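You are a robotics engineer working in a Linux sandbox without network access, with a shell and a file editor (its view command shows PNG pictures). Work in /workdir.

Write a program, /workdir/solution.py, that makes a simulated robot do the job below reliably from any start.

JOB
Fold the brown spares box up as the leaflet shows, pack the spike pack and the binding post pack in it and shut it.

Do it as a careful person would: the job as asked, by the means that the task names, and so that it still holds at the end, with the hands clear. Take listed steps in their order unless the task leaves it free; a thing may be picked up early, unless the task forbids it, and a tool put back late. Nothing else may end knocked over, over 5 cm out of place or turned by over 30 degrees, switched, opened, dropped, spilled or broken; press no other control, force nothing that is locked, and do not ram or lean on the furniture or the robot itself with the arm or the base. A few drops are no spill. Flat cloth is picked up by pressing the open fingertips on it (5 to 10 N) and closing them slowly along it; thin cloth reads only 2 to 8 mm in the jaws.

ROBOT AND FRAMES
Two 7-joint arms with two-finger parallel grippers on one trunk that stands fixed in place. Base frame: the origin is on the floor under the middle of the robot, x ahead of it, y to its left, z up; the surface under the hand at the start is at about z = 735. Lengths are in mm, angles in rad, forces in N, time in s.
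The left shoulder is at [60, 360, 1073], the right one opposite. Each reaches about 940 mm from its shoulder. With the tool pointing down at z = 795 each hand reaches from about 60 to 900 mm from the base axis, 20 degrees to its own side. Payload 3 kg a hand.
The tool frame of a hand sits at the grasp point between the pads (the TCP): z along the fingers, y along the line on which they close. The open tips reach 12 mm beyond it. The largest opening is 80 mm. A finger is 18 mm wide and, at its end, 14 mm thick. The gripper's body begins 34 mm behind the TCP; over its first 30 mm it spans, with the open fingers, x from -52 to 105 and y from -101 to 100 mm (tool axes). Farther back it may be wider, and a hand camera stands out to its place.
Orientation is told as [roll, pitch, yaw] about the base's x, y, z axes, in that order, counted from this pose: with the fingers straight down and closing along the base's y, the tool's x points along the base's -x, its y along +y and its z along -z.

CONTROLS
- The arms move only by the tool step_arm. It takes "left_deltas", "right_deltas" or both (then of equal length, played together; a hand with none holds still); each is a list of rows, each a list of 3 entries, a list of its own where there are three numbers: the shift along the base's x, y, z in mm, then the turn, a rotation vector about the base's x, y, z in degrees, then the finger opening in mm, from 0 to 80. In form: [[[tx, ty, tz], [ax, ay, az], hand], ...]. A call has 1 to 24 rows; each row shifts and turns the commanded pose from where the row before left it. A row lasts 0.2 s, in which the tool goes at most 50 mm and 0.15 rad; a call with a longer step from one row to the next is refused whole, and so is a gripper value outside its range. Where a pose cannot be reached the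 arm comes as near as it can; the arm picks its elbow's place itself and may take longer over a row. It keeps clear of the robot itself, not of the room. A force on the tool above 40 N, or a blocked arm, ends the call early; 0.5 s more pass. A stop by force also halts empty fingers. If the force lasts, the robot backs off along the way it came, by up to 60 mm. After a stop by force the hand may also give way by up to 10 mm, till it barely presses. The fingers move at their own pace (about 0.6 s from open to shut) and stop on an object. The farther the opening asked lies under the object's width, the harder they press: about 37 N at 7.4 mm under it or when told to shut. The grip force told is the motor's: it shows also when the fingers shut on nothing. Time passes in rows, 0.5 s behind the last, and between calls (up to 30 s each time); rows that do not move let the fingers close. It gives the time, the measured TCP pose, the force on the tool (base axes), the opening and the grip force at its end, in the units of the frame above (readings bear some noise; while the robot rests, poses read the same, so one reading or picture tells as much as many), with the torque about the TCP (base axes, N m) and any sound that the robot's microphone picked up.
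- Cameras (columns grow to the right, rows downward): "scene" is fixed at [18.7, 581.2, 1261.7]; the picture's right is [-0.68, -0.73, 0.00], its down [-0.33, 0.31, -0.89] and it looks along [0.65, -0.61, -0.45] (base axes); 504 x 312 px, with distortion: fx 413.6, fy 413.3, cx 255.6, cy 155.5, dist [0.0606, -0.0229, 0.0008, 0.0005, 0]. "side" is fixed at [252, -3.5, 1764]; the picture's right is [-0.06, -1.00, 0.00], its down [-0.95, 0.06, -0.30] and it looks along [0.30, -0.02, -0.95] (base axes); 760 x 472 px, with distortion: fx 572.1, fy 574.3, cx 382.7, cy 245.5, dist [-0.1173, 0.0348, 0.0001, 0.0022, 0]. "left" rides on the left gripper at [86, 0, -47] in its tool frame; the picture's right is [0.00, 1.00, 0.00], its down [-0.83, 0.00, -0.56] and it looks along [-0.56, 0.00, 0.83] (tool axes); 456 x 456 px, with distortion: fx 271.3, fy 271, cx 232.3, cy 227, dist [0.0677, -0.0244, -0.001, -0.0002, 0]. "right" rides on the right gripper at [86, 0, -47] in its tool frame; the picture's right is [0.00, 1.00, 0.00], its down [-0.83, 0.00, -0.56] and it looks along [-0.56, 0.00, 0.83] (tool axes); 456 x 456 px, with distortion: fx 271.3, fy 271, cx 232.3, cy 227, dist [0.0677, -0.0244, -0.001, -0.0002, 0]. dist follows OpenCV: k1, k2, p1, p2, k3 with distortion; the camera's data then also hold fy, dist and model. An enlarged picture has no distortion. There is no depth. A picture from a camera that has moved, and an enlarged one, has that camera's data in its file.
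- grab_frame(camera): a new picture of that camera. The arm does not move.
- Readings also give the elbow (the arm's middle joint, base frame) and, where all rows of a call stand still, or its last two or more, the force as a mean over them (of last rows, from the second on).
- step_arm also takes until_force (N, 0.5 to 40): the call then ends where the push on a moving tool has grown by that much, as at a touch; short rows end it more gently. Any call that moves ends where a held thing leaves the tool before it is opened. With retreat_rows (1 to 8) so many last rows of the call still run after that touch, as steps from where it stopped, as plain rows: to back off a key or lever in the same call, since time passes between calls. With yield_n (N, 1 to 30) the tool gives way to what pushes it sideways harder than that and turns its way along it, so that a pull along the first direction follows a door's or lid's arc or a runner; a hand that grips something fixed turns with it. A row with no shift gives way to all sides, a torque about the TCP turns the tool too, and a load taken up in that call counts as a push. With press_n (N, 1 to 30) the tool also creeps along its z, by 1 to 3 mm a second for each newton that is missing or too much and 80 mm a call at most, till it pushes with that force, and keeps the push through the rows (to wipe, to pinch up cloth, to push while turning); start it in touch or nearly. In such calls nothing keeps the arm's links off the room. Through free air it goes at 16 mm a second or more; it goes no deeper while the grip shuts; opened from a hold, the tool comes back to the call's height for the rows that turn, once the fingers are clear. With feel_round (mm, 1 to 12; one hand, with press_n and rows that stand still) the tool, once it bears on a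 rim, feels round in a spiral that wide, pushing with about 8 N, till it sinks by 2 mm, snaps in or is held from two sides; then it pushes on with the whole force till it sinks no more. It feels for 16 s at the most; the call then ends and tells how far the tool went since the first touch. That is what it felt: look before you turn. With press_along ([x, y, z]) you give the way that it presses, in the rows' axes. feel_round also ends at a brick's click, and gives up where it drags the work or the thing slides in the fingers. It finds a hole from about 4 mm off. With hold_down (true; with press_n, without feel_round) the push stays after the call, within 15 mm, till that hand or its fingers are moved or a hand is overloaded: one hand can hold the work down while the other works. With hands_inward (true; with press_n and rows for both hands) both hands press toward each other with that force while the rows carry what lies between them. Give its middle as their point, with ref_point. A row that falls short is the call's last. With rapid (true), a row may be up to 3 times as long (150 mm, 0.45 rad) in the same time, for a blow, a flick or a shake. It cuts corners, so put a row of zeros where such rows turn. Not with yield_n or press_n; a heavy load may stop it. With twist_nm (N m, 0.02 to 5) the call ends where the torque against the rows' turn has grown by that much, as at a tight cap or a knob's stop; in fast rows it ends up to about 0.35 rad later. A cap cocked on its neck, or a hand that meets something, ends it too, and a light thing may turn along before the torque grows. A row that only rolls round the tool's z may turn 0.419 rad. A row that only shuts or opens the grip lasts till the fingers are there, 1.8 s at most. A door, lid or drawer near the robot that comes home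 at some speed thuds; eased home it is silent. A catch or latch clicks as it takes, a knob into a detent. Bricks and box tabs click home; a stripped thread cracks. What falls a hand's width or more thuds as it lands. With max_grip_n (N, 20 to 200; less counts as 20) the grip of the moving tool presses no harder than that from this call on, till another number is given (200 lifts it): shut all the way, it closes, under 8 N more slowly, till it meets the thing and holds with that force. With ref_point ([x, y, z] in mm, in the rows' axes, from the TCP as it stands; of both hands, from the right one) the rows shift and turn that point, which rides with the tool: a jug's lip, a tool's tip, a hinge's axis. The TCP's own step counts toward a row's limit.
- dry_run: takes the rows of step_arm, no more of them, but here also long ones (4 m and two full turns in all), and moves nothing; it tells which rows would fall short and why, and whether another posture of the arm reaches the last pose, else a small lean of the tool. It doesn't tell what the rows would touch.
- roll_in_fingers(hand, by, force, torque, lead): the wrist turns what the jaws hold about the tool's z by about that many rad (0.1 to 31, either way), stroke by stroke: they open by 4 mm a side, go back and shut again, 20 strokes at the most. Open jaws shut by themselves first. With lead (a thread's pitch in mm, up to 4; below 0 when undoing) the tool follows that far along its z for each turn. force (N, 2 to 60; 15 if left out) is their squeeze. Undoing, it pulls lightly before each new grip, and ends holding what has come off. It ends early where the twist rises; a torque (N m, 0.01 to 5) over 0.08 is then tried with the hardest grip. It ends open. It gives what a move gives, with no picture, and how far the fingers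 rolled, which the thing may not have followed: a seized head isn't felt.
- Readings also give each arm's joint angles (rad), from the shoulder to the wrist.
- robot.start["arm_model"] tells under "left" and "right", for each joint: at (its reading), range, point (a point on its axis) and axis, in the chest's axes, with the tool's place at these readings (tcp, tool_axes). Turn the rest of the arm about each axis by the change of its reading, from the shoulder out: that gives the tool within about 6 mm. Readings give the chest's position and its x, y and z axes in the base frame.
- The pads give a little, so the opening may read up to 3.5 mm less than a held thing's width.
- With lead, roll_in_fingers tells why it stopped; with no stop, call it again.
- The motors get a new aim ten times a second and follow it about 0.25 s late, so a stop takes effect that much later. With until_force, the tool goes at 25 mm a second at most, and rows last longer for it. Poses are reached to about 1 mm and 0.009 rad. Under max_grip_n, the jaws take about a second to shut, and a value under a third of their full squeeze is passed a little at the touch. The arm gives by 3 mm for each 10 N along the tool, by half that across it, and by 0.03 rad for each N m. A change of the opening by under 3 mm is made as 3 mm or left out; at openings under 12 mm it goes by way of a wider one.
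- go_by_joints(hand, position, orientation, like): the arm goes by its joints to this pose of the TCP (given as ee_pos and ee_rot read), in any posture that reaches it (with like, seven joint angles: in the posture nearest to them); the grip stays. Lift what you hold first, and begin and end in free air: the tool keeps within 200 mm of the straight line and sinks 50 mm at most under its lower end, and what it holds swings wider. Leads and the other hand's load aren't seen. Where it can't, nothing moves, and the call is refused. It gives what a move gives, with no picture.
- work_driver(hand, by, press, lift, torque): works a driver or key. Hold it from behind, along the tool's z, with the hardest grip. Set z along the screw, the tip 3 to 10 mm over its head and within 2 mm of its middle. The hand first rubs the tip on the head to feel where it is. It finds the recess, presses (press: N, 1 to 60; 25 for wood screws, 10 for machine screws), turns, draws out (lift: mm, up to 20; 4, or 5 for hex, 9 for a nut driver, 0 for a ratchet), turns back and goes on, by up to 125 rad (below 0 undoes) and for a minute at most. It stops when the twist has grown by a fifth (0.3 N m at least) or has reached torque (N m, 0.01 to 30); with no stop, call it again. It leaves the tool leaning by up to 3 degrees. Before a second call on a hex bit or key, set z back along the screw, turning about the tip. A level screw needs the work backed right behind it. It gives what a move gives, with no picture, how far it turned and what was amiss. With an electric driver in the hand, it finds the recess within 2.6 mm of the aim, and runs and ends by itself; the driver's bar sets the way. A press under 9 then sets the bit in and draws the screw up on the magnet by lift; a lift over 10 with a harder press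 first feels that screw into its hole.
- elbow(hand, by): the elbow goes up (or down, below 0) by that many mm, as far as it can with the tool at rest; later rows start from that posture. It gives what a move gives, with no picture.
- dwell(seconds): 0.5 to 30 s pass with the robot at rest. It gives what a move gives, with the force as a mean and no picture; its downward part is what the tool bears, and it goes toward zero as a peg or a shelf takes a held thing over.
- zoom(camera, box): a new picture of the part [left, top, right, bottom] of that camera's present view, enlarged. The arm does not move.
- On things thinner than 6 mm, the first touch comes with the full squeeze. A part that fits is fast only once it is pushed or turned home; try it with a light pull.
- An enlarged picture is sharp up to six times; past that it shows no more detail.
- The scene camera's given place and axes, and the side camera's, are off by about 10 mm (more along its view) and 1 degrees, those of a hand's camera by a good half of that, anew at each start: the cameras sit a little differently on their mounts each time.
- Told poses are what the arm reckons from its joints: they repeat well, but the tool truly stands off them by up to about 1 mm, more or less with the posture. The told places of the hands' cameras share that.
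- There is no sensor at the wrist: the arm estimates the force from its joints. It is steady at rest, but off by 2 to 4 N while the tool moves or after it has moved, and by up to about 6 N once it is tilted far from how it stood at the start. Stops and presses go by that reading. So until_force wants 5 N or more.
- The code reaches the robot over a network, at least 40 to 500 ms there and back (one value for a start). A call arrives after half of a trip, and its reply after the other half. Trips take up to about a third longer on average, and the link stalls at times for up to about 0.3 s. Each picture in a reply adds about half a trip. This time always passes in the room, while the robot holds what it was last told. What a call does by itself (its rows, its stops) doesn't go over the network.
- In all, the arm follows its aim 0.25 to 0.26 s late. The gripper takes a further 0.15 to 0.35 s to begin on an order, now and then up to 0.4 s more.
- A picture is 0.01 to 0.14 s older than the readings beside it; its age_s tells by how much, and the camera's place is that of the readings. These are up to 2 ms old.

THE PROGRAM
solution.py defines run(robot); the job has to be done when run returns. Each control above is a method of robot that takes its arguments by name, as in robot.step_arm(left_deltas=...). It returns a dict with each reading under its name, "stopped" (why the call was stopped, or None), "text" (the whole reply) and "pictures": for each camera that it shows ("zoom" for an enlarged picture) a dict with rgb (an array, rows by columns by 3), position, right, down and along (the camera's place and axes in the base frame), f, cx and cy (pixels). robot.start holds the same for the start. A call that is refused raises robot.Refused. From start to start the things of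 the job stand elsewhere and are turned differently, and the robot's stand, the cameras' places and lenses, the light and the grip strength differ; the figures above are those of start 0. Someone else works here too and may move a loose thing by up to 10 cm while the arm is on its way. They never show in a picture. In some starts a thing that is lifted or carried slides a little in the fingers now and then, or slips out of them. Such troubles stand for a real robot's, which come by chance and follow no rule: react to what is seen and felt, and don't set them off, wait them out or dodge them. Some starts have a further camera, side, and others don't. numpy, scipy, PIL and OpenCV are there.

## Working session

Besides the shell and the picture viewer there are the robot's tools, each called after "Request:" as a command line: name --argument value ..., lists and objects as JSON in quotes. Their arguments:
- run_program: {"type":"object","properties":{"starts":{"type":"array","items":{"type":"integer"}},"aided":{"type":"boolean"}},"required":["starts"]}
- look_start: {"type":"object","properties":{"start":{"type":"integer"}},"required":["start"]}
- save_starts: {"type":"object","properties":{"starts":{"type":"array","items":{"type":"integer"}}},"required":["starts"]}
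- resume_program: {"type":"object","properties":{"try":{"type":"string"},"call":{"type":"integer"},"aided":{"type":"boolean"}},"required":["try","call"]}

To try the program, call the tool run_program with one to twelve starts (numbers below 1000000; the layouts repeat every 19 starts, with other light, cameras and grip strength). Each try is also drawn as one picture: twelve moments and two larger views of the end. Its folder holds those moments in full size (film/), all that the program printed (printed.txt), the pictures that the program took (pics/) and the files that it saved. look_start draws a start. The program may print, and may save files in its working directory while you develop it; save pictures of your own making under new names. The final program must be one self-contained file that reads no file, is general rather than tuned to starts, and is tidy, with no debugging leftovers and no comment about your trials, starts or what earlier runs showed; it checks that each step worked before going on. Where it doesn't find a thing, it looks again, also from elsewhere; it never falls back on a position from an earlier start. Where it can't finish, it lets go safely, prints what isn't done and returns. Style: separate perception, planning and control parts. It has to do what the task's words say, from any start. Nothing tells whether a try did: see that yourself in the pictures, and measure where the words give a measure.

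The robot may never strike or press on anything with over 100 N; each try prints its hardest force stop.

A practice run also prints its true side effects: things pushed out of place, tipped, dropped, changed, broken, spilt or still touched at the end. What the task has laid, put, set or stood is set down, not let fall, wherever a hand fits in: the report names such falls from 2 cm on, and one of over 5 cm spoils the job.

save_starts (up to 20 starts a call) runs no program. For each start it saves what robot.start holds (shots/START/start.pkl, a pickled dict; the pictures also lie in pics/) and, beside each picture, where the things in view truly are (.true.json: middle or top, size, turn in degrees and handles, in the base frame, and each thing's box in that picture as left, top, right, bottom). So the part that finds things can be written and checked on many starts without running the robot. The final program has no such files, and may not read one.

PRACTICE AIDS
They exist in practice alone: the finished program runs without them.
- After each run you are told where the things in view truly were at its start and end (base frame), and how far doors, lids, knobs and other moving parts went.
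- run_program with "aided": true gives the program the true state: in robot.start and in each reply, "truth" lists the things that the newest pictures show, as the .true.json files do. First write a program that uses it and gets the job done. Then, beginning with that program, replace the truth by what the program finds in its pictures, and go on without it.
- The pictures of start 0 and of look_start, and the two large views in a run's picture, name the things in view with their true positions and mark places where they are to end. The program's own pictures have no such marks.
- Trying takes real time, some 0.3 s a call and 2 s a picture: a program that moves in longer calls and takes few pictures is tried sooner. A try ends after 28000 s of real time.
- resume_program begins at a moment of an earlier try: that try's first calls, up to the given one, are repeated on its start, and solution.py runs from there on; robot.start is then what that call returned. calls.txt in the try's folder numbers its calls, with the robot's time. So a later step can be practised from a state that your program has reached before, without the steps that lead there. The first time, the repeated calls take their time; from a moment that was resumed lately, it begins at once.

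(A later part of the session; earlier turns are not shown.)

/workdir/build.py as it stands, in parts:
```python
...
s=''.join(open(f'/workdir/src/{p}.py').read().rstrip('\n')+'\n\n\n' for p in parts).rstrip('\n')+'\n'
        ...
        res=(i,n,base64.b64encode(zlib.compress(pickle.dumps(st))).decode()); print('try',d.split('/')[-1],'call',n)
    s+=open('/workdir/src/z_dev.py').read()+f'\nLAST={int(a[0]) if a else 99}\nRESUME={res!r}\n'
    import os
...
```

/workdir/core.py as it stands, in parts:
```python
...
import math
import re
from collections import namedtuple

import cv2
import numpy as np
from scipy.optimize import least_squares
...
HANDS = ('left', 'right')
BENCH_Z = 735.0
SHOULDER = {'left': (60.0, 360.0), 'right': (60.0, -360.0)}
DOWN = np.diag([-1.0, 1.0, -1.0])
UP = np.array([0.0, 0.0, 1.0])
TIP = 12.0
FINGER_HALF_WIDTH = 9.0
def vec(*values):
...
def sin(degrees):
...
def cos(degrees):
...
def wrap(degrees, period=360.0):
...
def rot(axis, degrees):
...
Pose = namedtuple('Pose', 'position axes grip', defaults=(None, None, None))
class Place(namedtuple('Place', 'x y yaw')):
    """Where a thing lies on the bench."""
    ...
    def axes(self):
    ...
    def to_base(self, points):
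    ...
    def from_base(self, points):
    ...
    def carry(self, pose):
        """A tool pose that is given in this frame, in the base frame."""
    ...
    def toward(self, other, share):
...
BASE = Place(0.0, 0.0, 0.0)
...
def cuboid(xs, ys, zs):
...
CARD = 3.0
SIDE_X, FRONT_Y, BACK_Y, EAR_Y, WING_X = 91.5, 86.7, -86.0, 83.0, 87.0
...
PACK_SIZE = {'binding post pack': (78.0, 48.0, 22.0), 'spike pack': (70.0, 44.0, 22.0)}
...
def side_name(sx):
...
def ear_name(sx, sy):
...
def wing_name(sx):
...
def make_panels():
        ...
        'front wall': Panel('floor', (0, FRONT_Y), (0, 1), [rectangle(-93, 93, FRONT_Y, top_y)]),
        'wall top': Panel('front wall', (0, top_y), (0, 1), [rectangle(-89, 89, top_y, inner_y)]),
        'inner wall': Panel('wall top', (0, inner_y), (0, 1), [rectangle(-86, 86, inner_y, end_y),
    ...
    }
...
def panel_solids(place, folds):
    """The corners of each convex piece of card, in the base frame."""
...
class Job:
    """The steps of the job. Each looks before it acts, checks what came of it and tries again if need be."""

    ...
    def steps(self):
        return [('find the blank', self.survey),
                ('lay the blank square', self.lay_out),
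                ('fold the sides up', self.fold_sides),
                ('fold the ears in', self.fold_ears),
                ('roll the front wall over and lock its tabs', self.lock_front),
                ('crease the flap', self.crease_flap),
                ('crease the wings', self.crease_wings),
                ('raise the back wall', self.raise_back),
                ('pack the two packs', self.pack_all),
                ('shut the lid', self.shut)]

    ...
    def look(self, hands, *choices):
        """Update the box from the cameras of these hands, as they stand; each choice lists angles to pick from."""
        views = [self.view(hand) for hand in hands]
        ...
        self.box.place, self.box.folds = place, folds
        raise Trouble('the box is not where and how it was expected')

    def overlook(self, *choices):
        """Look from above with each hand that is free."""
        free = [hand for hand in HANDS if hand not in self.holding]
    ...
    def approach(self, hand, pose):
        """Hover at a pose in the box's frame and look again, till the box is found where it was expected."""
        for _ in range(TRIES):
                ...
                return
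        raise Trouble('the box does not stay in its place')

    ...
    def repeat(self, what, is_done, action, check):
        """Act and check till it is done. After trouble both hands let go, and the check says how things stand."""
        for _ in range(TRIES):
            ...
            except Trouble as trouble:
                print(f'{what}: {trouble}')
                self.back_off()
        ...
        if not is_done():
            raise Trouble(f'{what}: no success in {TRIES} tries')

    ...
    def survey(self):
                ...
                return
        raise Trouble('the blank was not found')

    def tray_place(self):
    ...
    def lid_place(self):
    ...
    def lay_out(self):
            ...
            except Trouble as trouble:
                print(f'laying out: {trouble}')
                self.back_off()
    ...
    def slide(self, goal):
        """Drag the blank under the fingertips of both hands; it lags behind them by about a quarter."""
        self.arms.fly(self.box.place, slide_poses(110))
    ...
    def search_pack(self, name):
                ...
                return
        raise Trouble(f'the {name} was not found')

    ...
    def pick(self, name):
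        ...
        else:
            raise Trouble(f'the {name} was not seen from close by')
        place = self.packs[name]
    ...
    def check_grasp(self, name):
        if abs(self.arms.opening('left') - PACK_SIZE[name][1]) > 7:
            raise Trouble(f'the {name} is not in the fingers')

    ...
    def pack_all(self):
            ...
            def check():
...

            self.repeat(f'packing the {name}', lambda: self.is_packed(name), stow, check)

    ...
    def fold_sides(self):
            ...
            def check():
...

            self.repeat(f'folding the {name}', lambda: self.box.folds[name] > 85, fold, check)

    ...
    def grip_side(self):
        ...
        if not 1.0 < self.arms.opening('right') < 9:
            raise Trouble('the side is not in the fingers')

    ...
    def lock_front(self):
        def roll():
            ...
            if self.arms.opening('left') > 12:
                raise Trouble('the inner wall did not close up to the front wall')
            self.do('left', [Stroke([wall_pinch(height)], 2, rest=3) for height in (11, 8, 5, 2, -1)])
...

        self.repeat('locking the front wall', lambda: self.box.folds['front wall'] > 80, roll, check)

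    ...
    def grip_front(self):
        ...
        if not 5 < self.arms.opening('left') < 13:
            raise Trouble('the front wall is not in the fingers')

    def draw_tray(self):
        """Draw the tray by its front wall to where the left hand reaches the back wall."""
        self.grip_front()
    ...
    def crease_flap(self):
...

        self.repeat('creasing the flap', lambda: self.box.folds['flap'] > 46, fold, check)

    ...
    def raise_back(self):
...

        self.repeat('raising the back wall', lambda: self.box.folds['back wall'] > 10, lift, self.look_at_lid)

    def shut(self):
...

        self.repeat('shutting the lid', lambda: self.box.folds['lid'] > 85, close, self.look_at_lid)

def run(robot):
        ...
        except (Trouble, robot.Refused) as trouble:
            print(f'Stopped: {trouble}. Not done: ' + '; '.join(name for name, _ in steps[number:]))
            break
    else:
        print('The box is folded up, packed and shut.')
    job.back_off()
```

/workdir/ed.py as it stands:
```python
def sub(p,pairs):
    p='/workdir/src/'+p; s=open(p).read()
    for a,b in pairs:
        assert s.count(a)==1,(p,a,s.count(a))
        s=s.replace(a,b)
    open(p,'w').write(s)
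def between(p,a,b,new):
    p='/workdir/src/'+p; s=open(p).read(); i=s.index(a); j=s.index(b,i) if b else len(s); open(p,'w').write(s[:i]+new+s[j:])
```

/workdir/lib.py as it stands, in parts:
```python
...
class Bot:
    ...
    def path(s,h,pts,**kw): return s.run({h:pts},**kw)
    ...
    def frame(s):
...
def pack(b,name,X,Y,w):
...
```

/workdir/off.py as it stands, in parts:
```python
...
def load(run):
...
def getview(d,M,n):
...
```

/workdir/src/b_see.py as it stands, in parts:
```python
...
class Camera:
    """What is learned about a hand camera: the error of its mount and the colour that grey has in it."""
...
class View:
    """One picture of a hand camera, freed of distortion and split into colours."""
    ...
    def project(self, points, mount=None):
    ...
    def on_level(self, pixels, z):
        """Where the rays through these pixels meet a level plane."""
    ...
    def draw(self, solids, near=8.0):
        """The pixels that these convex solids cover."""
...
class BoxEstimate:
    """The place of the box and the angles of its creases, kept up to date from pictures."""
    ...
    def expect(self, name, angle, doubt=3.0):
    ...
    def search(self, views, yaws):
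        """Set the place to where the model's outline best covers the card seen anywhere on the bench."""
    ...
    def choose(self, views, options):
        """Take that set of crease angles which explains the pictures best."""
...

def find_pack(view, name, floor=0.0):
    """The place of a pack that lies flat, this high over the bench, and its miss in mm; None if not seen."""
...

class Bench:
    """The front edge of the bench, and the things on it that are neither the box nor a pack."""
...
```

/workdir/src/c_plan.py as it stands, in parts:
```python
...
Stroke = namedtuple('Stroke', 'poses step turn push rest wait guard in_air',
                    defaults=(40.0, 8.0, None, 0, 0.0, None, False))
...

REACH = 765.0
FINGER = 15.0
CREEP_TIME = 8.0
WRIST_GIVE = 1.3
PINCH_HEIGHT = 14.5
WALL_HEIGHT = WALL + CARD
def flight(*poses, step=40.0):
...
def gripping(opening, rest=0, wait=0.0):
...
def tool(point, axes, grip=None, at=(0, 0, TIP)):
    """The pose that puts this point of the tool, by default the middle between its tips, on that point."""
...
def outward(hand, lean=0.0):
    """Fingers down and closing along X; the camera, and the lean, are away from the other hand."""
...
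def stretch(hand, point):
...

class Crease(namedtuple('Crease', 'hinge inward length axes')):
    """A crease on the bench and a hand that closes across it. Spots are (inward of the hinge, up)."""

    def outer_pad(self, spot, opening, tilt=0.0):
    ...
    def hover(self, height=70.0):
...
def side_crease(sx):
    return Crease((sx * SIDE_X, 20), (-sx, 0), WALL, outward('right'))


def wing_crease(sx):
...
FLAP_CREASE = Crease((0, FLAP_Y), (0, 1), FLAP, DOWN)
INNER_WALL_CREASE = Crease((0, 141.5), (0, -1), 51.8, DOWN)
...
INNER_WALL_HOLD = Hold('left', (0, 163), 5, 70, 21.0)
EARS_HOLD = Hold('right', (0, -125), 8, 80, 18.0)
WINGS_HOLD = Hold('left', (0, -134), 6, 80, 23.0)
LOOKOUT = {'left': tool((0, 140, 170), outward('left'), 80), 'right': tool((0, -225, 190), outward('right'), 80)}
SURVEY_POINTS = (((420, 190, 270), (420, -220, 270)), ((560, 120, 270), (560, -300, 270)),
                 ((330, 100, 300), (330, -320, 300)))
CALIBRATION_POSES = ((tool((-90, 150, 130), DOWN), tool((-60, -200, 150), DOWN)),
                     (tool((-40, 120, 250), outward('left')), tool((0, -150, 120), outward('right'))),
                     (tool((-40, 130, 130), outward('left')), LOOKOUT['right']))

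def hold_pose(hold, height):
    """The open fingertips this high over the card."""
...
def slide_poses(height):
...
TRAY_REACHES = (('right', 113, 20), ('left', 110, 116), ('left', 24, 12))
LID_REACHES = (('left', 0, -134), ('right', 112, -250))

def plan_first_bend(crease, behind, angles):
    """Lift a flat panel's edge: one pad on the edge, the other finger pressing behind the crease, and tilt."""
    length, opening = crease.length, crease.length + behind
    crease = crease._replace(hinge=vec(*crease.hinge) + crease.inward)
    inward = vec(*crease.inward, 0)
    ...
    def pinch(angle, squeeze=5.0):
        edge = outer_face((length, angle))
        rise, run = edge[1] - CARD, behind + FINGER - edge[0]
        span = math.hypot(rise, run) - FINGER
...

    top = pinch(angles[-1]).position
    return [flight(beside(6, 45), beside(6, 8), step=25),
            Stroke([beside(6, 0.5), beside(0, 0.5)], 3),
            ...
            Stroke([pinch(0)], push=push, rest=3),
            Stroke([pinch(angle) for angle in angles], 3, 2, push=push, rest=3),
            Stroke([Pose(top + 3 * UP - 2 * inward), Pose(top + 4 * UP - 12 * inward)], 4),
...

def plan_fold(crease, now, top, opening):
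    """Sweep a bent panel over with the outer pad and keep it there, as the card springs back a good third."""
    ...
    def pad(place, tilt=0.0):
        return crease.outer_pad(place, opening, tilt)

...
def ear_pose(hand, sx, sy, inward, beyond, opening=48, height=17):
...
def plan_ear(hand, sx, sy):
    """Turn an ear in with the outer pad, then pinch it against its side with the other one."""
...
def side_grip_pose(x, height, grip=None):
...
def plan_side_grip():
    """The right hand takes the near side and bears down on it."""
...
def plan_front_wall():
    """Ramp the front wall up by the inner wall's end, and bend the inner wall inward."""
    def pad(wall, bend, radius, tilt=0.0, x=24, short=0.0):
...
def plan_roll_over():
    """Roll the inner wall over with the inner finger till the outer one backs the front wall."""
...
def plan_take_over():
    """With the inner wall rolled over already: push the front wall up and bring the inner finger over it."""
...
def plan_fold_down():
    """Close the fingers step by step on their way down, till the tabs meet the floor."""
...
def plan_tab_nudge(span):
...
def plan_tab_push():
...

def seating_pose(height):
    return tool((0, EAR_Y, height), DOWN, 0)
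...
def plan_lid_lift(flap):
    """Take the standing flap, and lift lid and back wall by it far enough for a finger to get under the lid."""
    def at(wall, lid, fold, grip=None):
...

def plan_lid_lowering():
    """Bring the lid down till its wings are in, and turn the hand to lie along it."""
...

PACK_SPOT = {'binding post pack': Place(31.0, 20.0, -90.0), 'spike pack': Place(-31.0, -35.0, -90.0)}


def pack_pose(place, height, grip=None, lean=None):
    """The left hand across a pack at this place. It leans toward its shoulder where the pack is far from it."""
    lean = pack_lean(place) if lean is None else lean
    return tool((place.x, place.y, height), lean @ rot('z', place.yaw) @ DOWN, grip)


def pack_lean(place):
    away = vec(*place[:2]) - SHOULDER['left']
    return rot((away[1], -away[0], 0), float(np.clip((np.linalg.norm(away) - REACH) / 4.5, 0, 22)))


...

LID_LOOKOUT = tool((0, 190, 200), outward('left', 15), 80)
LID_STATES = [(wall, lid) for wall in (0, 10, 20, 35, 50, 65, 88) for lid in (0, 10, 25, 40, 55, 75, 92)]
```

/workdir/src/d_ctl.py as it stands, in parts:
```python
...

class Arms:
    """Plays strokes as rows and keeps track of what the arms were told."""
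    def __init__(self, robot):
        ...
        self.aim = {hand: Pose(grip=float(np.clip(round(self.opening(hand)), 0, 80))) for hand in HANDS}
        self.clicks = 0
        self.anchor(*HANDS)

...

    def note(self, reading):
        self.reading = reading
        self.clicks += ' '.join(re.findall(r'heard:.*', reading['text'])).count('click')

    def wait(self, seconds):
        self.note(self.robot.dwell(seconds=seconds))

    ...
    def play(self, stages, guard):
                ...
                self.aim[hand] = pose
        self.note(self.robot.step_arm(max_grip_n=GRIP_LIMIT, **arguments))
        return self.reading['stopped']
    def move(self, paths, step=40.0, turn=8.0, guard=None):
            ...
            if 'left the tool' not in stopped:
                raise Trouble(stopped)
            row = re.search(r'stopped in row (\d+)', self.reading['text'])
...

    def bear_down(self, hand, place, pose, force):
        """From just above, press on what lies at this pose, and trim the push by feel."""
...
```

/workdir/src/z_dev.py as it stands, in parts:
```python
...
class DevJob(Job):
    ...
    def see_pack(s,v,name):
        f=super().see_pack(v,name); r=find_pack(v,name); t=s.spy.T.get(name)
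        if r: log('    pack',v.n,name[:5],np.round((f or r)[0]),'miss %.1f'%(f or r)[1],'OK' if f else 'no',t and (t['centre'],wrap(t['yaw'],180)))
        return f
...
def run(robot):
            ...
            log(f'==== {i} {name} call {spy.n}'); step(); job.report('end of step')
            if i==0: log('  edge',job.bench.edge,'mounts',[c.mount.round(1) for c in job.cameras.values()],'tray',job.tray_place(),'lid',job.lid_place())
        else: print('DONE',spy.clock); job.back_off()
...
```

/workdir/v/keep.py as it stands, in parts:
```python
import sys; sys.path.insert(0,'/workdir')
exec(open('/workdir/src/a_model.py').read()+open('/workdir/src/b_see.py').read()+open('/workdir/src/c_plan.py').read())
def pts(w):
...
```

```bash
cd /workdir && cat > src/e_job.py <<'E'
# ======================================================================== the job

GOOD_FIT = 0.5
TRIES = 6
FRONT = ('front wall', 'wall top', 'inner wall')


def angles(name, low, high, step=4.0):
    return [{name: angle} for angle in np.arange(low, high + 0.1, step)]


class Job:
    """The steps of the job. Each looks before it acts, checks what came of it and tries again if need be."""

    def __init__(self, robot):
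        self.arms = Arms(robot)
        self.cameras = {hand: Camera() for hand in HANDS}
        self.box = BoxEstimate()
        self.bench = None
        self.packs = {}
        self.holding = {}

    def steps(self):
        return [('find the blank', self.survey),
                ('lay the blank square', self.lay_out),
                ('fold the sides up', self.fold_sides),
                ('fold the ears in', self.fold_ears),
                ('roll the front wall over and lock its tabs', self.lock_front),
                ('crease the flap', self.crease_flap),
                ('crease the wings', self.crease_wings),
                ('raise the back wall', self.raise_back),
                ('pack the two packs', self.pack_all),
                ('shut the lid', self.shut)]

    def repeat(self, what, is_done, action, check):
        """Act and check till it is done. After trouble both hands let go, and the check says how things stand."""
        for _ in range(TRIES):
            if is_done():
                return
            try:
                action()
                check()
            except Trouble as trouble:
                print(f'{what}: {trouble}')
                self.back_off()
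                check()
        if not is_done():
            raise Trouble(f'{what}: no success in {TRIES} tries')

    # ---------------------------------------------------------------- looking

    def view(self, hand):
        return View(self.cameras[hand], self.arms.picture(hand), list(self.arms.solids(hand)))

    def look(self, hands, *choices):
        """Update the box from the cameras of these hands, as they stand; each choice lists angles to pick from."""
        views = [self.view(hand) for hand in hands]
        place, folds = self.box.place, dict(self.box.folds)
        for anywhere in (False, True):
            if anywhere:
                self.box.search(views, place.yaw + np.arange(-40, 41, 4))
                self.box.fit(views, (24, 14, 7))
            for options in choices:
                self.box.choose(views, options)
            if self.box.fit(views) >= GOOD_FIT:
                return views
            self.box.place, self.box.folds = place, dict(folds)
        raise Trouble('the box is not where and how it was expected')

    def look_from(self, poses, *choices):
        """Look from these poses over the box; if it is not made out, look again from higher up."""
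        for hand in poses:
            self.arms.rise(hand, 110)
        self.arms.fly(self.box.place, poses)
        try:
            views = self.look(list(poses), *choices)
        except Trouble:
            self.back_off()
            self.arms.fly(self.box.place, HIGH_LOOKOUT)
            views = self.look(HANDS, *choices)
        self.note_packs(views)

    def overlook(self, *choices):
        """Look from above with each hand that is free."""
        self.look_from({hand: LOOKOUT[hand] for hand in HANDS if hand not in self.holding}, *choices)

    def approach(self, hand, pose):
        """Hover at a pose in the box's frame and look again, till the box is found where it was expected."""
        self.let_go(hand)
        self.arms.rise(hand, 90)
        for _ in range(TRIES):
            place = self.box.place
            self.do(hand, [flight(pose)])
            self.look([hand])
            if math.dist(place[:2], self.box.place[:2]) < 12 and abs(place.yaw - self.box.place.yaw) < 5:
                return
        raise Trouble('the box does not stay in its place')

    # ---------------------------------------------------------------- holding

    def do(self, hand, strokes):
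        self.arms.follow(hand, self.box.place, strokes)

    def hold(self, hold):
        """Press the card on the bench with the open fingertips."""
        if self.holding.get(hold.hand) == hold:
            return
        self.approach(hold.hand, hold_pose(hold, 100))
        self.check_place()
        self.do(hold.hand, [flight(hold_pose(hold, 8), step=25)])
        self.holding[hold.hand] = hold
        self.arms.bear_down(hold.hand, self.box.place, hold_pose(hold, 0), hold.force)

    def grip_side(self):
        if self.holding.get('right') == 'side':
            return
        self.approach('right', side_grip_pose(-95, 110, 44))
        self.check_place()
        self.holding['right'] = 'side'
        self.do('right', plan_side_grip())
        if not 1.0 < self.arms.opening('right') < 9:
            raise Trouble('the side is not in the fingers')

    def grip_front(self):
        if self.holding.get('left') == 'front wall':
            return
        self.approach('left', wall_pinch(110, grip=44))
        self.holding['left'] = 'front wall'
        self.do('left', plan_front_grip())
        if not 5 < self.arms.opening('left') < 13:
            raise Trouble('the front wall is not in the fingers')

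    def hold_wall_top(self, lean):
        if self.holding.get('left') == 'wall top':
            return
        self.approach('left', wall_top_pose(130, 0))
        self.check_place()
        self.holding['left'] = 'wall top'
        self.do('left', plan_wall_top_hold(lean))

    def let_go(self, *hands):
        for hand in hands:
            held = self.holding.pop(hand, None)
            if held in PACK_SIZE and self.arms.opening(hand) > 15:
                self.arms.lower(hand, 6)
            if held is not None or self.arms.aim[hand].grip < 30:
                self.arms.open_up(hand)
                self.arms.rise(hand, 90)

    def back_off(self):
        self.let_go(*HANDS)
        for hand in HANDS:
            self.arms.rise(hand, 110)

    # ---------------------------------------------------------------- finding and laying out

    def survey(self):
        for points in SURVEY_POINTS:
            self.arms.fly(BASE, {hand: tool(point, DOWN, 80) for hand, point in zip(HANDS, points)})
            wide = [self.view(hand) for hand in HANDS]
            self.box.search(wide, range(-90, 91, 4))
            if self.box.fit(wide) < 0.3:
                continue
            close = []
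            for poses in CALIBRATION_POSES:
                self.arms.fly(self.box.place, dict(zip(HANDS, poses)))
                close += [self.view(hand) for hand in HANDS]
            if self.box.fit(wide + close, cameras=list(self.cameras.values())) > 0.72:
                self.bench = Bench(wide + close, list(panel_solids(self.box.place, self.box.folds)))
                self.note_packs(wide + close)
                return
            for camera in self.cameras.values():
                camera.mount = np.zeros(6)
        raise Trouble('the blank was not found')

    def is_locked(self):
        return self.box.folds['front wall'] > 80

    def work_place(self):
        return work_place(self.box.place, self.bench.edge, LID_REACHES if self.is_locked() else TRAY_REACHES)

    def is_in_place(self, slack=6.0):
        place, goal = self.box.place, self.work_place()
        return abs(place.x - goal.x) < slack and abs(place.y - goal.y) < 2 * slack and abs(place.yaw) < slack / 2

    def check_place(self):
        if not self.is_in_place(ROOM_TO_DRIFT):
            raise Trouble('the box has left its place')

    def pack_in_the_way(self, needed):
        """The leftmost pack, if any, that lies where room is needed, or where the hand cannot stand upright."""
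        for name in PACK_SIZE:
            if name not in self.packs:
                self.search_pack(name)
        return max((name for name, place in self.packs.items()
                    if room_left(pack_rim(name, place), needed) < 6 or stretch('left', place) > REACH),
                   key=lambda name: self.packs[name].y, default=None)

    def lay_out(self, slack=6.0):
        """Move the packs out of the way, and slide the blank square to where both hands reach all of it."""
        parkings = 0
        for _ in range(2 * TRIES):
            try:
                goal = self.work_place()
                needed = room_needed(self.box.place, goal, work_place(goal, self.bench.edge, LID_REACHES))
                if parkings < TRIES and (name := self.pack_in_the_way(needed)):
                    parkings += 1
                    self.park(name, needed)
                elif self.is_in_place(slack):
                    return
                else:
                    self.slide(goal)
            except Trouble as trouble:
                print(f'laying out: {trouble}')
                self.back_off()
            self.overlook()
        self.check_place()

    def slide(self, goal):
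        """Drag the blank under the fingertips of both hands; it lags behind them by about a quarter."""
        self.back_off()
        before = self.box.place
        self.look_from(slide_poses(110))
        place = self.box.place
        if math.dist(before[:2], place[:2]) > 12:
            return

        def pressed(frames):
            return {hand: [self.arms.pushing(hand, frame.carry(pose), -9 * UP) for frame in frames]
                    for hand, pose in slide_poses(CARD).items()}

        self.arms.fly(place, slide_poses(30))
        self.arms.fly(place, slide_poses(10))
        self.arms.move(pressed([place]), 3)
        places = [place.toward(goal, share) for share in np.linspace(0, 1.25, 7)[1:]]
        self.arms.move(pressed(places), 2.2, 2)
        self.box.place = goal
        self.arms.fly(places[-1], slide_poses(60))

    def draw_tray(self, slack=6.0):
        """Draw the tray by its front wall to where the left hand reaches the back wall."""
        for _ in range(TRIES):
            if self.is_in_place(slack):
                return
            self.grip_front()
            self.let_go('right')
            place, goal, aim = self.box.place, self.work_place(), self.arms.aim['left']
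            held = Pose(place.from_base(aim.position), place.axes.T @ aim.axes)
            self.arms.move({'left': [goal.carry(held), Pose(), Pose()]}, 6, 1)
            self.box.place = goal
            self.overlook()

    # ---------------------------------------------------------------- the packs

    def floor_at(self, place):
        inside = gap_to((SIDE_X, BACK_Y, FRONT_Y), self.box.place.from_base(place.origin)[None]) < 0
        return CARD if inside else 0.0

    def see_pack(self, view, name):
        found = find_pack(view, name)
        if found and self.floor_at(found.place):
            found = find_pack(view, name, CARD)
        if found and found.place.x > self.bench.edge and stretch('left', found.place) < REACH + 200:
            return found
        return None

    def note_packs(self, views):
        """A pack that is seen from afar near its known place keeps that place."""
        for name in PACK_SIZE:
            found = [item for view in views if (item := self.see_pack(view, name))]
            if found:
                place = min(found, key=lambda item: item.miss).place
                if name not in self.packs or math.dist(place[:2], self.packs[name][:2]) > 15:
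                    self.packs[name] = facing_robot(place)

    def search_pack(self, name):
        self.let_go('left')
        self.arms.rise('left', 200)
        for x, y in SEARCH_POINTS:
            self.arms.fly(BASE, {'left': tool((x, y, 260), DOWN, 80)})
            self.note_packs([self.view('left')])
            if name in self.packs:
                return
        raise Trouble(f'the {name} was not found')

    def park(self, name, needed):
        others = [place for other, place in self.packs.items() if other != name]
        spot = parking_place(name, self.packs[name], needed, self.bench, others, self.work_place().x + 130)
        self.put(name, self.pick(name), spot, 38.0)

    def close_in(self, name):
        """Bring the left hand down over a pack, looking anew at each height."""
        self.let_go('left')
        heights = [110, 55]
        for _ in range(2 * TRIES):
            if name not in self.packs:
                self.search_pack(name)
            place = self.packs[name]
            self.arms.rise('left', heights[0])
            height = max(heights[0], 75) if self.floor_at(place) else heights[0]
            self.arms.fly(BASE, {'left': pack_pose(place, height, PACK_SIZE[name][1] + 26)})
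            found = self.see_pack(self.view('left'), name)
            if found is None:
                del self.packs[name]
            else:
                self.packs[name] = found.place._replace(yaw=place.yaw + wrap(found.place.yaw - place.yaw, 180))
            if found is None or math.dist(found.place[:2], place[:2]) > 12:
                heights = [110, 55]
            elif not (heights := heights[1:]):
                return self.packs[name]
        raise Trouble(f'the {name} was not seen from close by')

    def pick(self, name):
        """Take a pack across its width; tell the hand's pose in the pack's frame."""
        place = self.close_in(name)
        floor = self.floor_at(place)
        grasp = pack_pose(place, floor + grasp_height(place, PACK_SIZE[name][1] + 26))
        self.arms.follow('left', BASE, [flight(pack_pose(place, floor + 36), step=15), Stroke([grasp], 5, guard=14)])
        self.holding['left'] = name
        self.arms.follow('left', BASE, [gripping(0, rest=5)])
        self.check_grasp(name)
        return Pose(place.from_base(grasp.position) - floor * UP, place.axes.T @ grasp.axes)

    def check_grasp(self, name):
        if abs(self.arms.opening('left') - PACK_SIZE[name][1]) > 7:
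            raise Trouble(f'the {name} is not in the fingers')

    def put(self, name, grasp, spot, clearance):
        """Carry the held pack with its underside this high, and set it down."""
        def at(place, height):
            return place.carry(grasp._replace(position=grasp.position + height * UP))

        floor = self.floor_at(spot)
        for stroke in (flight(at(self.packs[name], clearance), step=15), flight(at(spot, clearance), step=25),
                       flight(at(spot, floor + 18), step=15)):
            self.arms.follow('left', BASE, [stroke])
            self.check_grasp(name)
        with suppress(Touch):
            self.arms.follow('left', BASE, [Stroke([at(spot, floor - 1)], 4, guard=9)])
        self.packs[name] = spot
        del self.holding['left']
        self.arms.follow('left', BASE, [gripping(PACK_SIZE[name][1] + 10, rest=3), flight(at(spot, 100), step=25)])

    def is_packed(self, name):
        return name in self.packs and leaves_room_for_lid(self.box.place.from_base(pack_rim(name, self.packs[name])))

    def stow(self, name):
        self.draw_tray(ROOM_TO_DRIFT)
        self.let_go('left')
        others = [self.box.place.from_base(place.origin) for other, place in self.packs.items()
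                  if other != name and self.floor_at(place)]
        spot, place = spot_in_box(others), self.box.place
        self.put(name, self.pick(name), Place(*place.to_base(spot)[:2], place.yaw - 90), 70.0)

    def look_into_box(self, name):
        self.packs.pop(name, None)
        self.look_from({'left': TRAY_LOOKOUT})

    def pack_all(self):
        for name in PACK_SIZE:
            self.repeat(f'packing the {name}', partial(self.is_packed, name), partial(self.stow, name),
                        partial(self.look_into_box, name))

    # ---------------------------------------------------------------- the tray

    def is_folded(self, name, least):
        return self.box.folds[name] > least

    def bend_and_fold(self, name, crease, top):
        """Start a panel if it lies flat, then fold it over; a second time a little farther."""
        self.approach('right', crease.hover(100))
        if self.box.folds[name] < 8:
            self.do('right', plan_first_bend(crease))
            self.box.expect(name, 0.35 * crease.first_bend, 8)
            self.do('right', [flight(crease.hover())])
            self.look(['right'])
            if self.box.folds[name] < 6:
                return
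        if self.box.folds[name] > 0.45 * top:
            top += 6
        self.do('right', plan_fold(crease, self.box.folds[name], top))
        self.box.expect(name, min(0.57 * top, 95), 5)

    def fold_side(self, sx):
        self.lay_out(ROOM_TO_DRIFT)
        self.hold(INNER_WALL_HOLD)
        self.bend_and_fold(side_name(sx), side_crease(sx), 168)

    def look_at_side(self, sx):
        name, ears = side_name(sx), [ear_name(sx, sy) for sy in (1, -1)]
        self.box.doubt.update(dict.fromkeys([name] + ears, 5))
        self.overlook([{name: a, **dict.fromkeys(ears, -20 if a > 80 else 0)} for a in range(0, 112, 4)],
                      *[angles(ear, -60, 10, 7) for ear in ears])

    def fold_sides(self):
        for sx in (1, -1):
            self.repeat(f'folding the {side_name(sx)}', partial(self.is_folded, side_name(sx), 85),
                        partial(self.fold_side, sx), partial(self.look_at_side, sx))

    def fold_ear(self, sx, sy):
        hand, hold = ('left', EARS_HOLD) if sy > 0 else ('right', INNER_WALL_HOLD)
        self.lay_out(ROOM_TO_DRIFT)
        self.hold(hold)
        self.approach(hand, ear_pose(hand, sx, sy, -18, 32, 64, 110))
        self.do(hand, plan_ear(hand, sx, sy))
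        self.box.expect(ear_name(sx, sy), 86, 2)

    def fold_ears(self):
        for sy, sx in itertools.product((-1, 1), (1, -1)):
            name = ear_name(sx, sy)
            self.repeat(f'folding the {name}', partial(self.is_folded, name, 70), partial(self.fold_ear, sx, sy),
                        partial(self.overlook, [{name: angle} for angle in (86, -40, -20, 0, 20)]))

    def expect_front(self, folds, doubt):
        for name, angle in zip(FRONT, folds):
            self.box.expect(name, angle, doubt)

    def roll_front(self):
        folds = self.box.folds
        if folds['front wall'] < 30:
            self.lay_out(ROOM_TO_DRIFT)
        self.grip_side()
        self.approach('left', tool((0, 170, 120), DOWN, 66))
        if folds['front wall'] < 30:
            if sum(folds[name] for name in FRONT) < 12:
                self.do('left', plan_first_bend(INNER_WALL_CREASE))
            self.expect_front(FRONT_RAISED, 8)
            self.do('left', plan_front_wall())
            self.look(['left'], [dict(zip(FRONT, state)) for state in FRONT_STATES])
            if self.box.folds['front wall'] < 30:
                return
        self.holding['left'] = 'front wall'
        rolled = self.box.folds['wall top'] + self.box.folds['inner wall'] > 85
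        self.do('left', (plan_take_over() if rolled else plan_roll_over()) + plan_fold_down())
        self.drive_tabs_home()

    def drive_tabs_home(self):
        self.do('left', [gripping(0, rest=4)])
        for _ in range(2 * TRIES):
            if self.arms.opening('left') < 12.5:
                break
            self.do('left', plan_tab_nudge(self.arms.opening('left')))
        else:
            raise Trouble('the inner wall did not close up to the front wall')
        self.do('left', plan_tab_push())
        self.arms.open_up('left')
        self.do('left', [flight(wall_pinch(75, grip=None), step=25), flight(seating_pose(WALL_HEIGHT + 8))])
        self.arms.bear_down('left', self.box.place, seating_pose(WALL_HEIGHT), 24)
        self.let_go('left')
        self.expect_front(FRONT_LOCKED, 2)

    def look_at_front(self):
        self.overlook([dict(zip(FRONT, state)) for state in FRONT_STATES])

    def lock_front(self):
        self.repeat('locking the front wall', self.is_locked, self.roll_front, self.look_at_front)
        self.expect_front(FRONT_LOCKED, 0)
        self.let_go('right')

    # ---------------------------------------------------------------- the lid

    def fold_flap(self):
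        self.draw_tray()
        self.grip_front()
        self.bend_and_fold('flap', FLAP_CREASE, 100)

    def look_at_flap(self):
        self.box.doubt['flap'] = 5
        self.look_from({'right': FLAP_CREASE.hover(130)}, angles('flap', 0, 100))

    def crease_flap(self):
        self.repeat('creasing the flap', partial(self.is_folded, 'flap', 46), self.fold_flap, self.look_at_flap)

    def fold_wing(self, sx):
        self.draw_tray(ROOM_TO_DRIFT / 2)
        self.arms.rise('right', 100)
        self.do('right', [flight(WING_LOOKOUT)])
        self.hold(WINGS_HOLD)
        self.bend_and_fold(wing_name(sx), wing_crease(sx), 168)

    def look_at_wing(self, sx):
        self.box.doubt[wing_name(sx)] = 5
        self.look_from({'right': WING_LOOKOUT}, angles(wing_name(sx), 0, 120))

    def crease_wings(self):
        for sx in (-1, 1):
            self.repeat(f'creasing the {wing_name(sx)}', partial(self.is_folded, wing_name(sx), 86),
                        partial(self.fold_wing, sx), partial(self.look_at_wing, sx))

    def look_at_lid(self):
        self.let_go('left')
        self.box.doubt.update({'back wall': 5, 'lid': 5, 'flap': 1})
        self.look_from({'left': LID_LOOKOUT}, [{'back wall': wall, 'lid': lid} for wall, lid in LID_STATES])

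    def lift_lid(self):
        self.draw_tray(ROOM_TO_DRIFT)
        self.hold_wall_top(25)
        if self.box.folds['back wall'] < 10:
            self.do('right', plan_lid_lift(75))
        self.do('right', plan_lid_raise() + plan_lid_release())

    def raise_back(self):
        self.repeat('raising the back wall', partial(self.is_folded, 'back wall', 30), self.lift_lid, self.look_at_lid)

    def close_lid(self):
        self.draw_tray(ROOM_TO_DRIFT)
        self.hold_wall_top(30)
        self.do('right', plan_lid_raise())
        del self.holding['left']
        self.do('left', [flight(wall_top_pose(85, 30)), flight(flap_push(150, 170, 15))])
        self.box.expect('back wall', 90, 2)
        self.box.expect('lid', 34, 5)
        self.look(['left'])
        self.do('right', plan_lid_lowering())
        self.box.expect('back wall', 87, 3)
        self.box.expect('lid', 71, 5)
        self.look(['left'])
        for hand, strokes in plan_tucking():
            self.do(hand, strokes)

    def shut(self):
        self.repeat('shutting the lid', partial(self.is_folded, 'lid', 85), self.close_lid, self.look_at_lid)


def run(robot):
    job = Job(robot)
    steps = job.steps()
    for number, (_, step) in enumerate(steps):
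        try:
            step()
        except (Trouble, robot.Refused) as trouble:
            print(f'Stopped: {trouble}. Not done: ' + '; '.join(name for name, _ in steps[number:]))
            break
    else:
        print('The box is folded up, packed and shut.')
    job.back_off()
E
python3 - <<'E'
import sys; sys.path.insert(0,'/workdir')
from ed import *
sub('a_model.py',[("import re\nfrom collections import namedtuple\n","import re\nfrom collections import namedtuple\nfrom contextlib import suppress\nfrom functools import partial\n")])
sub('c_plan.py',[
('''class Crease(namedtuple('Crease', 'hinge inward length axes')):
    """A crease on the bench and a hand that closes across it. Spots are (inward of the hinge, up)."""
''','''class Crease(namedtuple('Crease', 'hinge inward length axes behind first_bend opening', defaults=(14.0, 36.0, 50.0))):
    """A crease on the bench and a hand that closes across it. Spots are (inward of the hinge, up).

    In the first bend the inner finger stands so far behind the crease; the panel is folded on with this opening."""
'''),
("WALL, outward('right'))\n","WALL, outward('right'), behind=11.0, first_bend=42.0, opening=80.0)\n"),
("def plan_first_bend(crease, behind, angles):","def plan_first_bend(crease):"),
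("crease.length, crease.length + behind\n","crease.length, crease.length + crease.behind\n"),
("edge[1] - CARD, behind + FINGER","edge[1] - CARD, crease.behind + FINGER"),
("    top = pinch(angles[-1]).position\n","    top = pinch(crease.first_bend).position\n"),
("[pinch(angle) for angle in angles]","[pinch(angle) for angle in np.linspace(0, crease.first_bend, 5)[1:]]"),
("def plan_fold(crease, now, top, opening):","def plan_fold(crease, now, top):"),
("        return crease.outer_pad(place, opening, tilt)","        return crease.outer_pad(place, crease.opening, tilt)"),
("SURVEY_POINTS = ","""HIGH_LOOKOUT = {'left': tool((0, 130, 300), outward('left'), 80), 'right': tool((0, -220, 300), outward('right'), 80)}
TRAY_LOOKOUT = tool((0, 40, 150), outward('left'), 80)
WING_LOOKOUT = tool((0, -310, 150), outward('right', 4), 80)
LID_LOOKOUT = tool((0, 190, 200), outward('left', 15), 80)
SEARCH_POINTS = ((420, 190), (560, 260), (560, 60), (330, 280), (330, 40), (680, 200))
SURVEY_POINTS = """),
("""LID_LOOKOUT = tool((0, 190, 200), outward('left', 15), 80)
LID_STATES = [(wall, lid) for wall in (0, 10, 20, 35, 50, 65, 88) for lid in (0, 10, 25, 40, 55, 75, 92)]
""",""),
("def hold_pose(","""FRONT_RAISED, FRONT_LOCKED = (51, 33, 6), (90, 88, 92)
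FRONT_STATES = ((0, 0, 0), (8, 8, 5), (25, 15, 5), FRONT_RAISED, (52, 55, 10), (52, 57, 50), FRONT_LOCKED)
LID_STATES = tuple(itertools.product((0, 10, 20, 35, 50, 65, 88), (0, 10, 25, 40, 55, 75, 92)))


def hold_pose("""),
("REACH = 765.0\n","REACH = 765.0\nROOM_TO_DRIFT = 22.0\n"),
("def seating_pose(",'''def plan_front_grip():
    return [flight(wall_pinch(62, grip=44), step=25), Stroke([wall_pinch(PINCH_HEIGHT, grip=44)], 8, guard=14),
            gripping(16, rest=3), gripping(0, rest=4), Stroke([wall_pinch(PINCH_HEIGHT)], push=-20 * UP, step=3, rest=2)]


def seating_pose('''),
("def plan_lid_lowering(",'''def plan_lid_release():
    """Let the standing back wall settle, and ease off it."""
    back = [lid_push(on_lid(*args), 15) for args in ((80, 30, 125), (68, 28, 140), (50, 20, 145), (32, 14, 150))]
    return [Stroke([Pose()], wait=3), Stroke(back, 12), flight(tool((0, -370, 170), outward('right', 25)))]


def plan_lid_lowering('''),
("""PACK_SPOT = {'binding post pack': Place(31.0, 20.0, -90.0), 'spike pack': Place(-31.0, -35.0, -90.0)}


def pack_pose(place, height, grip=None, lean=None):
    \"\"\"The left hand across a pack at this place. It leans toward its shoulder where the pack is far from it.\"\"\"
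    lean = pack_lean(place) if lean is None else lean
    return tool((place.x, place.y, height), lean @ rot('z', place.yaw) @ DOWN, grip)


def pack_lean(place):
    away = vec(*place[:2]) - SHOULDER['left']
    return rot((away[1], -away[0], 0), float(np.clip((np.linalg.norm(away) - REACH) / 4.5, 0, 22)))
""",'''def spot_in_box(others):
    """The corner of the floor that lies farthest from the packs that are in the box."""
    spots = [vec(x, y, 0) for y in (20, -35) for x in (31, -31)]
    return max(spots, key=lambda spot: min((math.dist(spot, other) for other in others), default=0))


def leaves_room_for_lid(points):
    """Whether these points lie inside of where the wings and the flap come down."""
    return bool(np.all(np.abs(points[:, :2] - (0, -6)) < (80, 76)))


def pack_pose(place, height, grip=None):
    """The left hand across a pack at this place. It leans toward its shoulder where the pack is far from it."""
    away = vec(*place[:2]) - SHOULDER['left']
    lean = rot((away[1], -away[0], 0), float(np.clip((np.linalg.norm(away) - REACH) / 4.5, 0, 22)))
    return tool((place.x, place.y, height), lean @ rot('z', place.yaw) @ DOWN, grip)


def grasp_height(place, opening):
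    """How high the middle of the tips has to stay for the lower finger to clear the bench."""
    rise = np.abs(pack_pose(place, 0).axes[2, :2]) @ (FINGER_HALF_WIDTH, opening / 2 + FINGER)
    return float(np.clip(rise + 1.5, 6, 15))
'''),
])
sub('d_ctl.py',[
('''class Arms:''','''class Touch(Trouble):
    """A guarded move has met something."""


class Arms:'''),
("                raise Trouble(stopped)","                raise (Touch if guard else Trouble)(stopped)"),
("        self.clicks = 0\n",""),
("""    def note(self, reading):
        self.reading = reading
        self.clicks += ' '.join(re.findall(r'heard:.*', reading['text'])).count('click')

""",""),
("self.note(self.robot.dwell(seconds=seconds))","self.reading = self.robot.dwell(seconds=seconds)"),
("self.note(self.robot.step_arm(max_grip_n=GRIP_LIMIT, **arguments))","self.reading = self.robot.step_arm(max_grip_n=GRIP_LIMIT, **arguments)"),
("    def bear_down(",'''    def lower(self, hand, height):
        """Straight down, till the hand meets something or the fingertips are this high over the bench."""
        with suppress(Touch):
            self.move({hand: [Pose(vec(*self.aim[hand].position[:2], BENCH_Z + TIP + height))]}, 5, guard=9)

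    def open_up(self, hand):
        """Take the push off the hand, then open its fingers clear of what they held."""
        self.anchor(hand)
        self.move({hand: [Pose(), Pose(grip=max(self.aim[hand].grip, self.opening(hand) + 24))] + [Pose()] * 3})

    def bear_down('''),
])
between('b_see.py','def find_pack','class Bench','''Sighting = namedtuple('Sighting', 'place miss')


def find_pack(view, name, floor=0.0):
    """Where a pack lies flat, this high over the bench, and by how many mm its outline misses; None if not seen."""
    length, width, height = PACK_SIZE[name]
    corners = cuboid((-length / 2, length / 2), (-width / 2, width / 2), (floor, floor + height))
    directions = vec(*[(cos(a), sin(a)) for a in range(0, 360, 10)]).T
    mask = cv2.morphologyEx(view.pack[name].astype(np.uint8), cv2.MORPH_OPEN, np.ones((2, 2), np.uint8), anchor=(0, 0))
    mask &= view.pack[name]
    gap = int(view.focal[0] * 16 / (view.pose()[0][2] - BENCH_Z)) | 1
    count, labels = cv2.connectedComponents(cv2.dilate(mask, np.ones((gap, gap), np.uint8)))
    found = []
    for label in range(1, count):
        pixels = np.argwhere((labels == label) & (mask > 0))[:, ::-1].astype(float)
        if len(pixels) < 80:
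            continue
        reach = (pixels @ directions).max(axis=0)
        x, y, _ = view.on_level(pixels.mean(axis=0, keepdims=True), BENCH_Z + floor + height)[0]

        def misses(place):
            return (view.project(Place(*place).to_base(corners)) @ directions).max(axis=0) - reach

        fit = min((least_squares(misses, (x, y, yaw), loss='soft_l1') for yaw in (0, 45, 90, 135)),
                  key=lambda result: result.cost)
        place = Place(*fit.x[:2], wrap(fit.x[2], 180))
        miss = np.mean(np.abs(fit.fun)) * math.dist(view.pose()[0], place.origin) / view.focal[0]
        covered = view.draw([place.to_base(corners)])
        if miss < 7.5 and np.mean(mask[covered]) > 0.35 and np.mean(view.clear[covered]) > 0.97:
            found.append(Sighting(place, float(miss)))
    return min(found, key=lambda item: item.miss, default=None)


''')
sub('z_dev.py',[("'tray',job.tray_place(),'lid',job.lid_place())","'tray',job.work_place())"),
("""        f=super().see_pack(v,name); r=find_pack(v,name); t=s.spy.T.get(name)
        if r: log('    pack',v.n,name[:5],np.round((f or r)[0]),'miss %.1f'%(f or r)[1],'OK' if f else 'no',t and (t['centre'],wrap(t['yaw'],180)))""",
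"""        f=super().see_pack(v,name); t=s.spy.T.get(name)
        if f: log('    pack',v.n,name[:5],np.round(f[0]),'miss %.1f'%f[1],t and (t['centre'],wrap(t['yaw'],180)))""")])
E
python3 build.py dev && python3 -m pyflakes core.py; cat > /tmp/p2.py <<'E'
import sys; sys.path.insert(0,'/workdir')
from off import *
for run in ('064_start0','064_start1','064_start4','064_start6'):
    d,M=load(run); out=[]
    for n in sorted(M):
        if n>70 and not 356<n<385: continue
        v=getview(d,M,n)
        for k in PACK_SIZE:
            t=M[n]['packs'].get(k); r=find_pack(v,k,3 if t and t[2]>748 else 0)
            if r and t: out.append('%d%s e%.0f,%.0f m%.1f'%(n,k[0],math.dist(r.place[:2],t[:2]),wrap(r.place.yaw-t[3],180),r.miss))
    print(run,'; '.join(out))
E
python3 /tmp/p2.py
```

```text
064_start0 2b e0,1 m2.0; 2s e5,19 m5.4; 358b e1,0 m1.0; 360b e0,0 m0.8; 371b e1,-0 m2.2; 374s e6,18 m5.4; 376s e2,7 m4.4; 378b e5,11 m7.5; 378s e0,-1 m7.5; 380s e3,14 m4.4; 384s e1,2 m3.7
064_start1 2b e1,-1 m3.8; 2s e2,-6 m3.5; 5b e2,1 m1.4; 9b e7,59 m5.8; 12b e2,-5 m6.1; 12s e1,9 m7.1; 14s e1,-1 m1.3; 16s e1,-0 m0.9; 28b e3,-5 m6.2; 30b e2,0 m1.1; 30s e1,1 m1.7; 32b e2,0 m0.8; 45b e12,63 m6.6; 60b e10,65 m6.1
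064_start4 2b e0,-0 m2.4; 2s e1,-1 m2.2; 12s e3,22 m7.0; 28b e4,-33 m7.4; 30b e1,-0 m1.1; 30s e2,3 m3.3; 32b e0,-0 m0.8
064_start6 2b e2,1 m3.6; 2s e1,1 m2.3; 12s e2,-7 m7.4; 14s e1,-0 m1.1; 16s e1,-1 m1.0
python3.13: No module named pyflakes
```

```bash
cd /workdir && python3 - <<'E'
import sys; sys.path.insert(0,'/workdir')
from ed import *
sub('d_ctl.py',[("""        self.anchor(hand)
        self.move({hand: [Pose(), Pose(grip=max(self.aim[hand].grip, self.opening(hand) + 24))] + [Pose()] * 3})""",
"""        opened = Pose(grip=max(self.aim[hand].grip, self.opening(hand) + 24))
        self.move({hand: [Pose(self.pose(hand).position), Pose(), opened] + [Pose()] * 3}, 5)""")])
between('e_job.py','    def roll_front','    def drive_tabs_home','''    def roll_front(self):
        if not self.is_folded('front wall', 30):
            self.lay_out(ROOM_TO_DRIFT)
        self.grip_side()
        self.approach('left', tool((0, 170, 120), DOWN, 66))
        if not self.is_folded('front wall', 30):
            if sum(self.box.folds[name] for name in FRONT) < 12:
                self.do('left', plan_first_bend(INNER_WALL_CREASE))
            self.do('left', plan_front_wall())
            self.expect_front(FRONT_RAISED, 8)
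            self.look(['left'], [dict(zip(FRONT, state)) for state in FRONT_STATES])
        if self.is_folded('front wall', 30):
            self.holding['left'] = 'front wall'
            rolled = self.box.folds['wall top'] + self.box.folds['inner wall'] > 85
            self.do('left', (plan_take_over() if rolled else plan_roll_over()) + plan_fold_down())
            self.drive_tabs_home()

''')
between('e_job.py','    def pack_in_the_way','    def lay_out','''    def pack_to_move(self):
        """A pack, if any, that lies where room is needed or where the hand cannot stand upright, and a place for it."""
        for name in PACK_SIZE:
            if name not in self.packs:
                self.search_pack(name)
        goal = self.work_place()
        needed = room_needed(self.box.place, goal, work_place(goal, self.bench.edge, LID_REACHES))
        for name, place in sorted(self.packs.items(), key=lambda item: -item[1].y):
            if room_left(pack_rim(name, place), needed) < 6 or stretch('left', place) > REACH:
                others = [self.packs[other] for other in PACK_SIZE if other != name]
                spot = parking_place(name, place, needed, self.bench, others, goal.x + 130)
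                if math.dist(spot[:2], place[:2]) > 8 or abs(wrap(spot.yaw - place.yaw, 180)) > 15:
                    return name, spot
        return None

''')
between('e_job.py','        parkings = 0','            except Trouble as trouble:\n                print(f\'laying','''        for _ in range(2 * TRIES):
            try:
                if errand := self.pack_to_move():
                    name, spot = errand
                    self.put(name, self.pick(name), spot, 38.0)
                elif self.is_in_place(slack):
                    return
                else:
                    self.slide(self.work_place())
''')
between('e_job.py','    def park(','    def close_in','')
E
python3 build.py dev && grep -n "clicks\|tray_place\|lid_place" solution.py
```

```text
907:def room_needed(now, tray_place, lid_place):
910:    return ([(now.toward(tray_place, share), area) for share in shares for area in BLANK_AREAS]
911:            + [(tray_place, area) for area in FOLDING_AREAS]
912:            + [(tray_place.toward(lid_place, share), TRAY_AREA) for share in shares])
```

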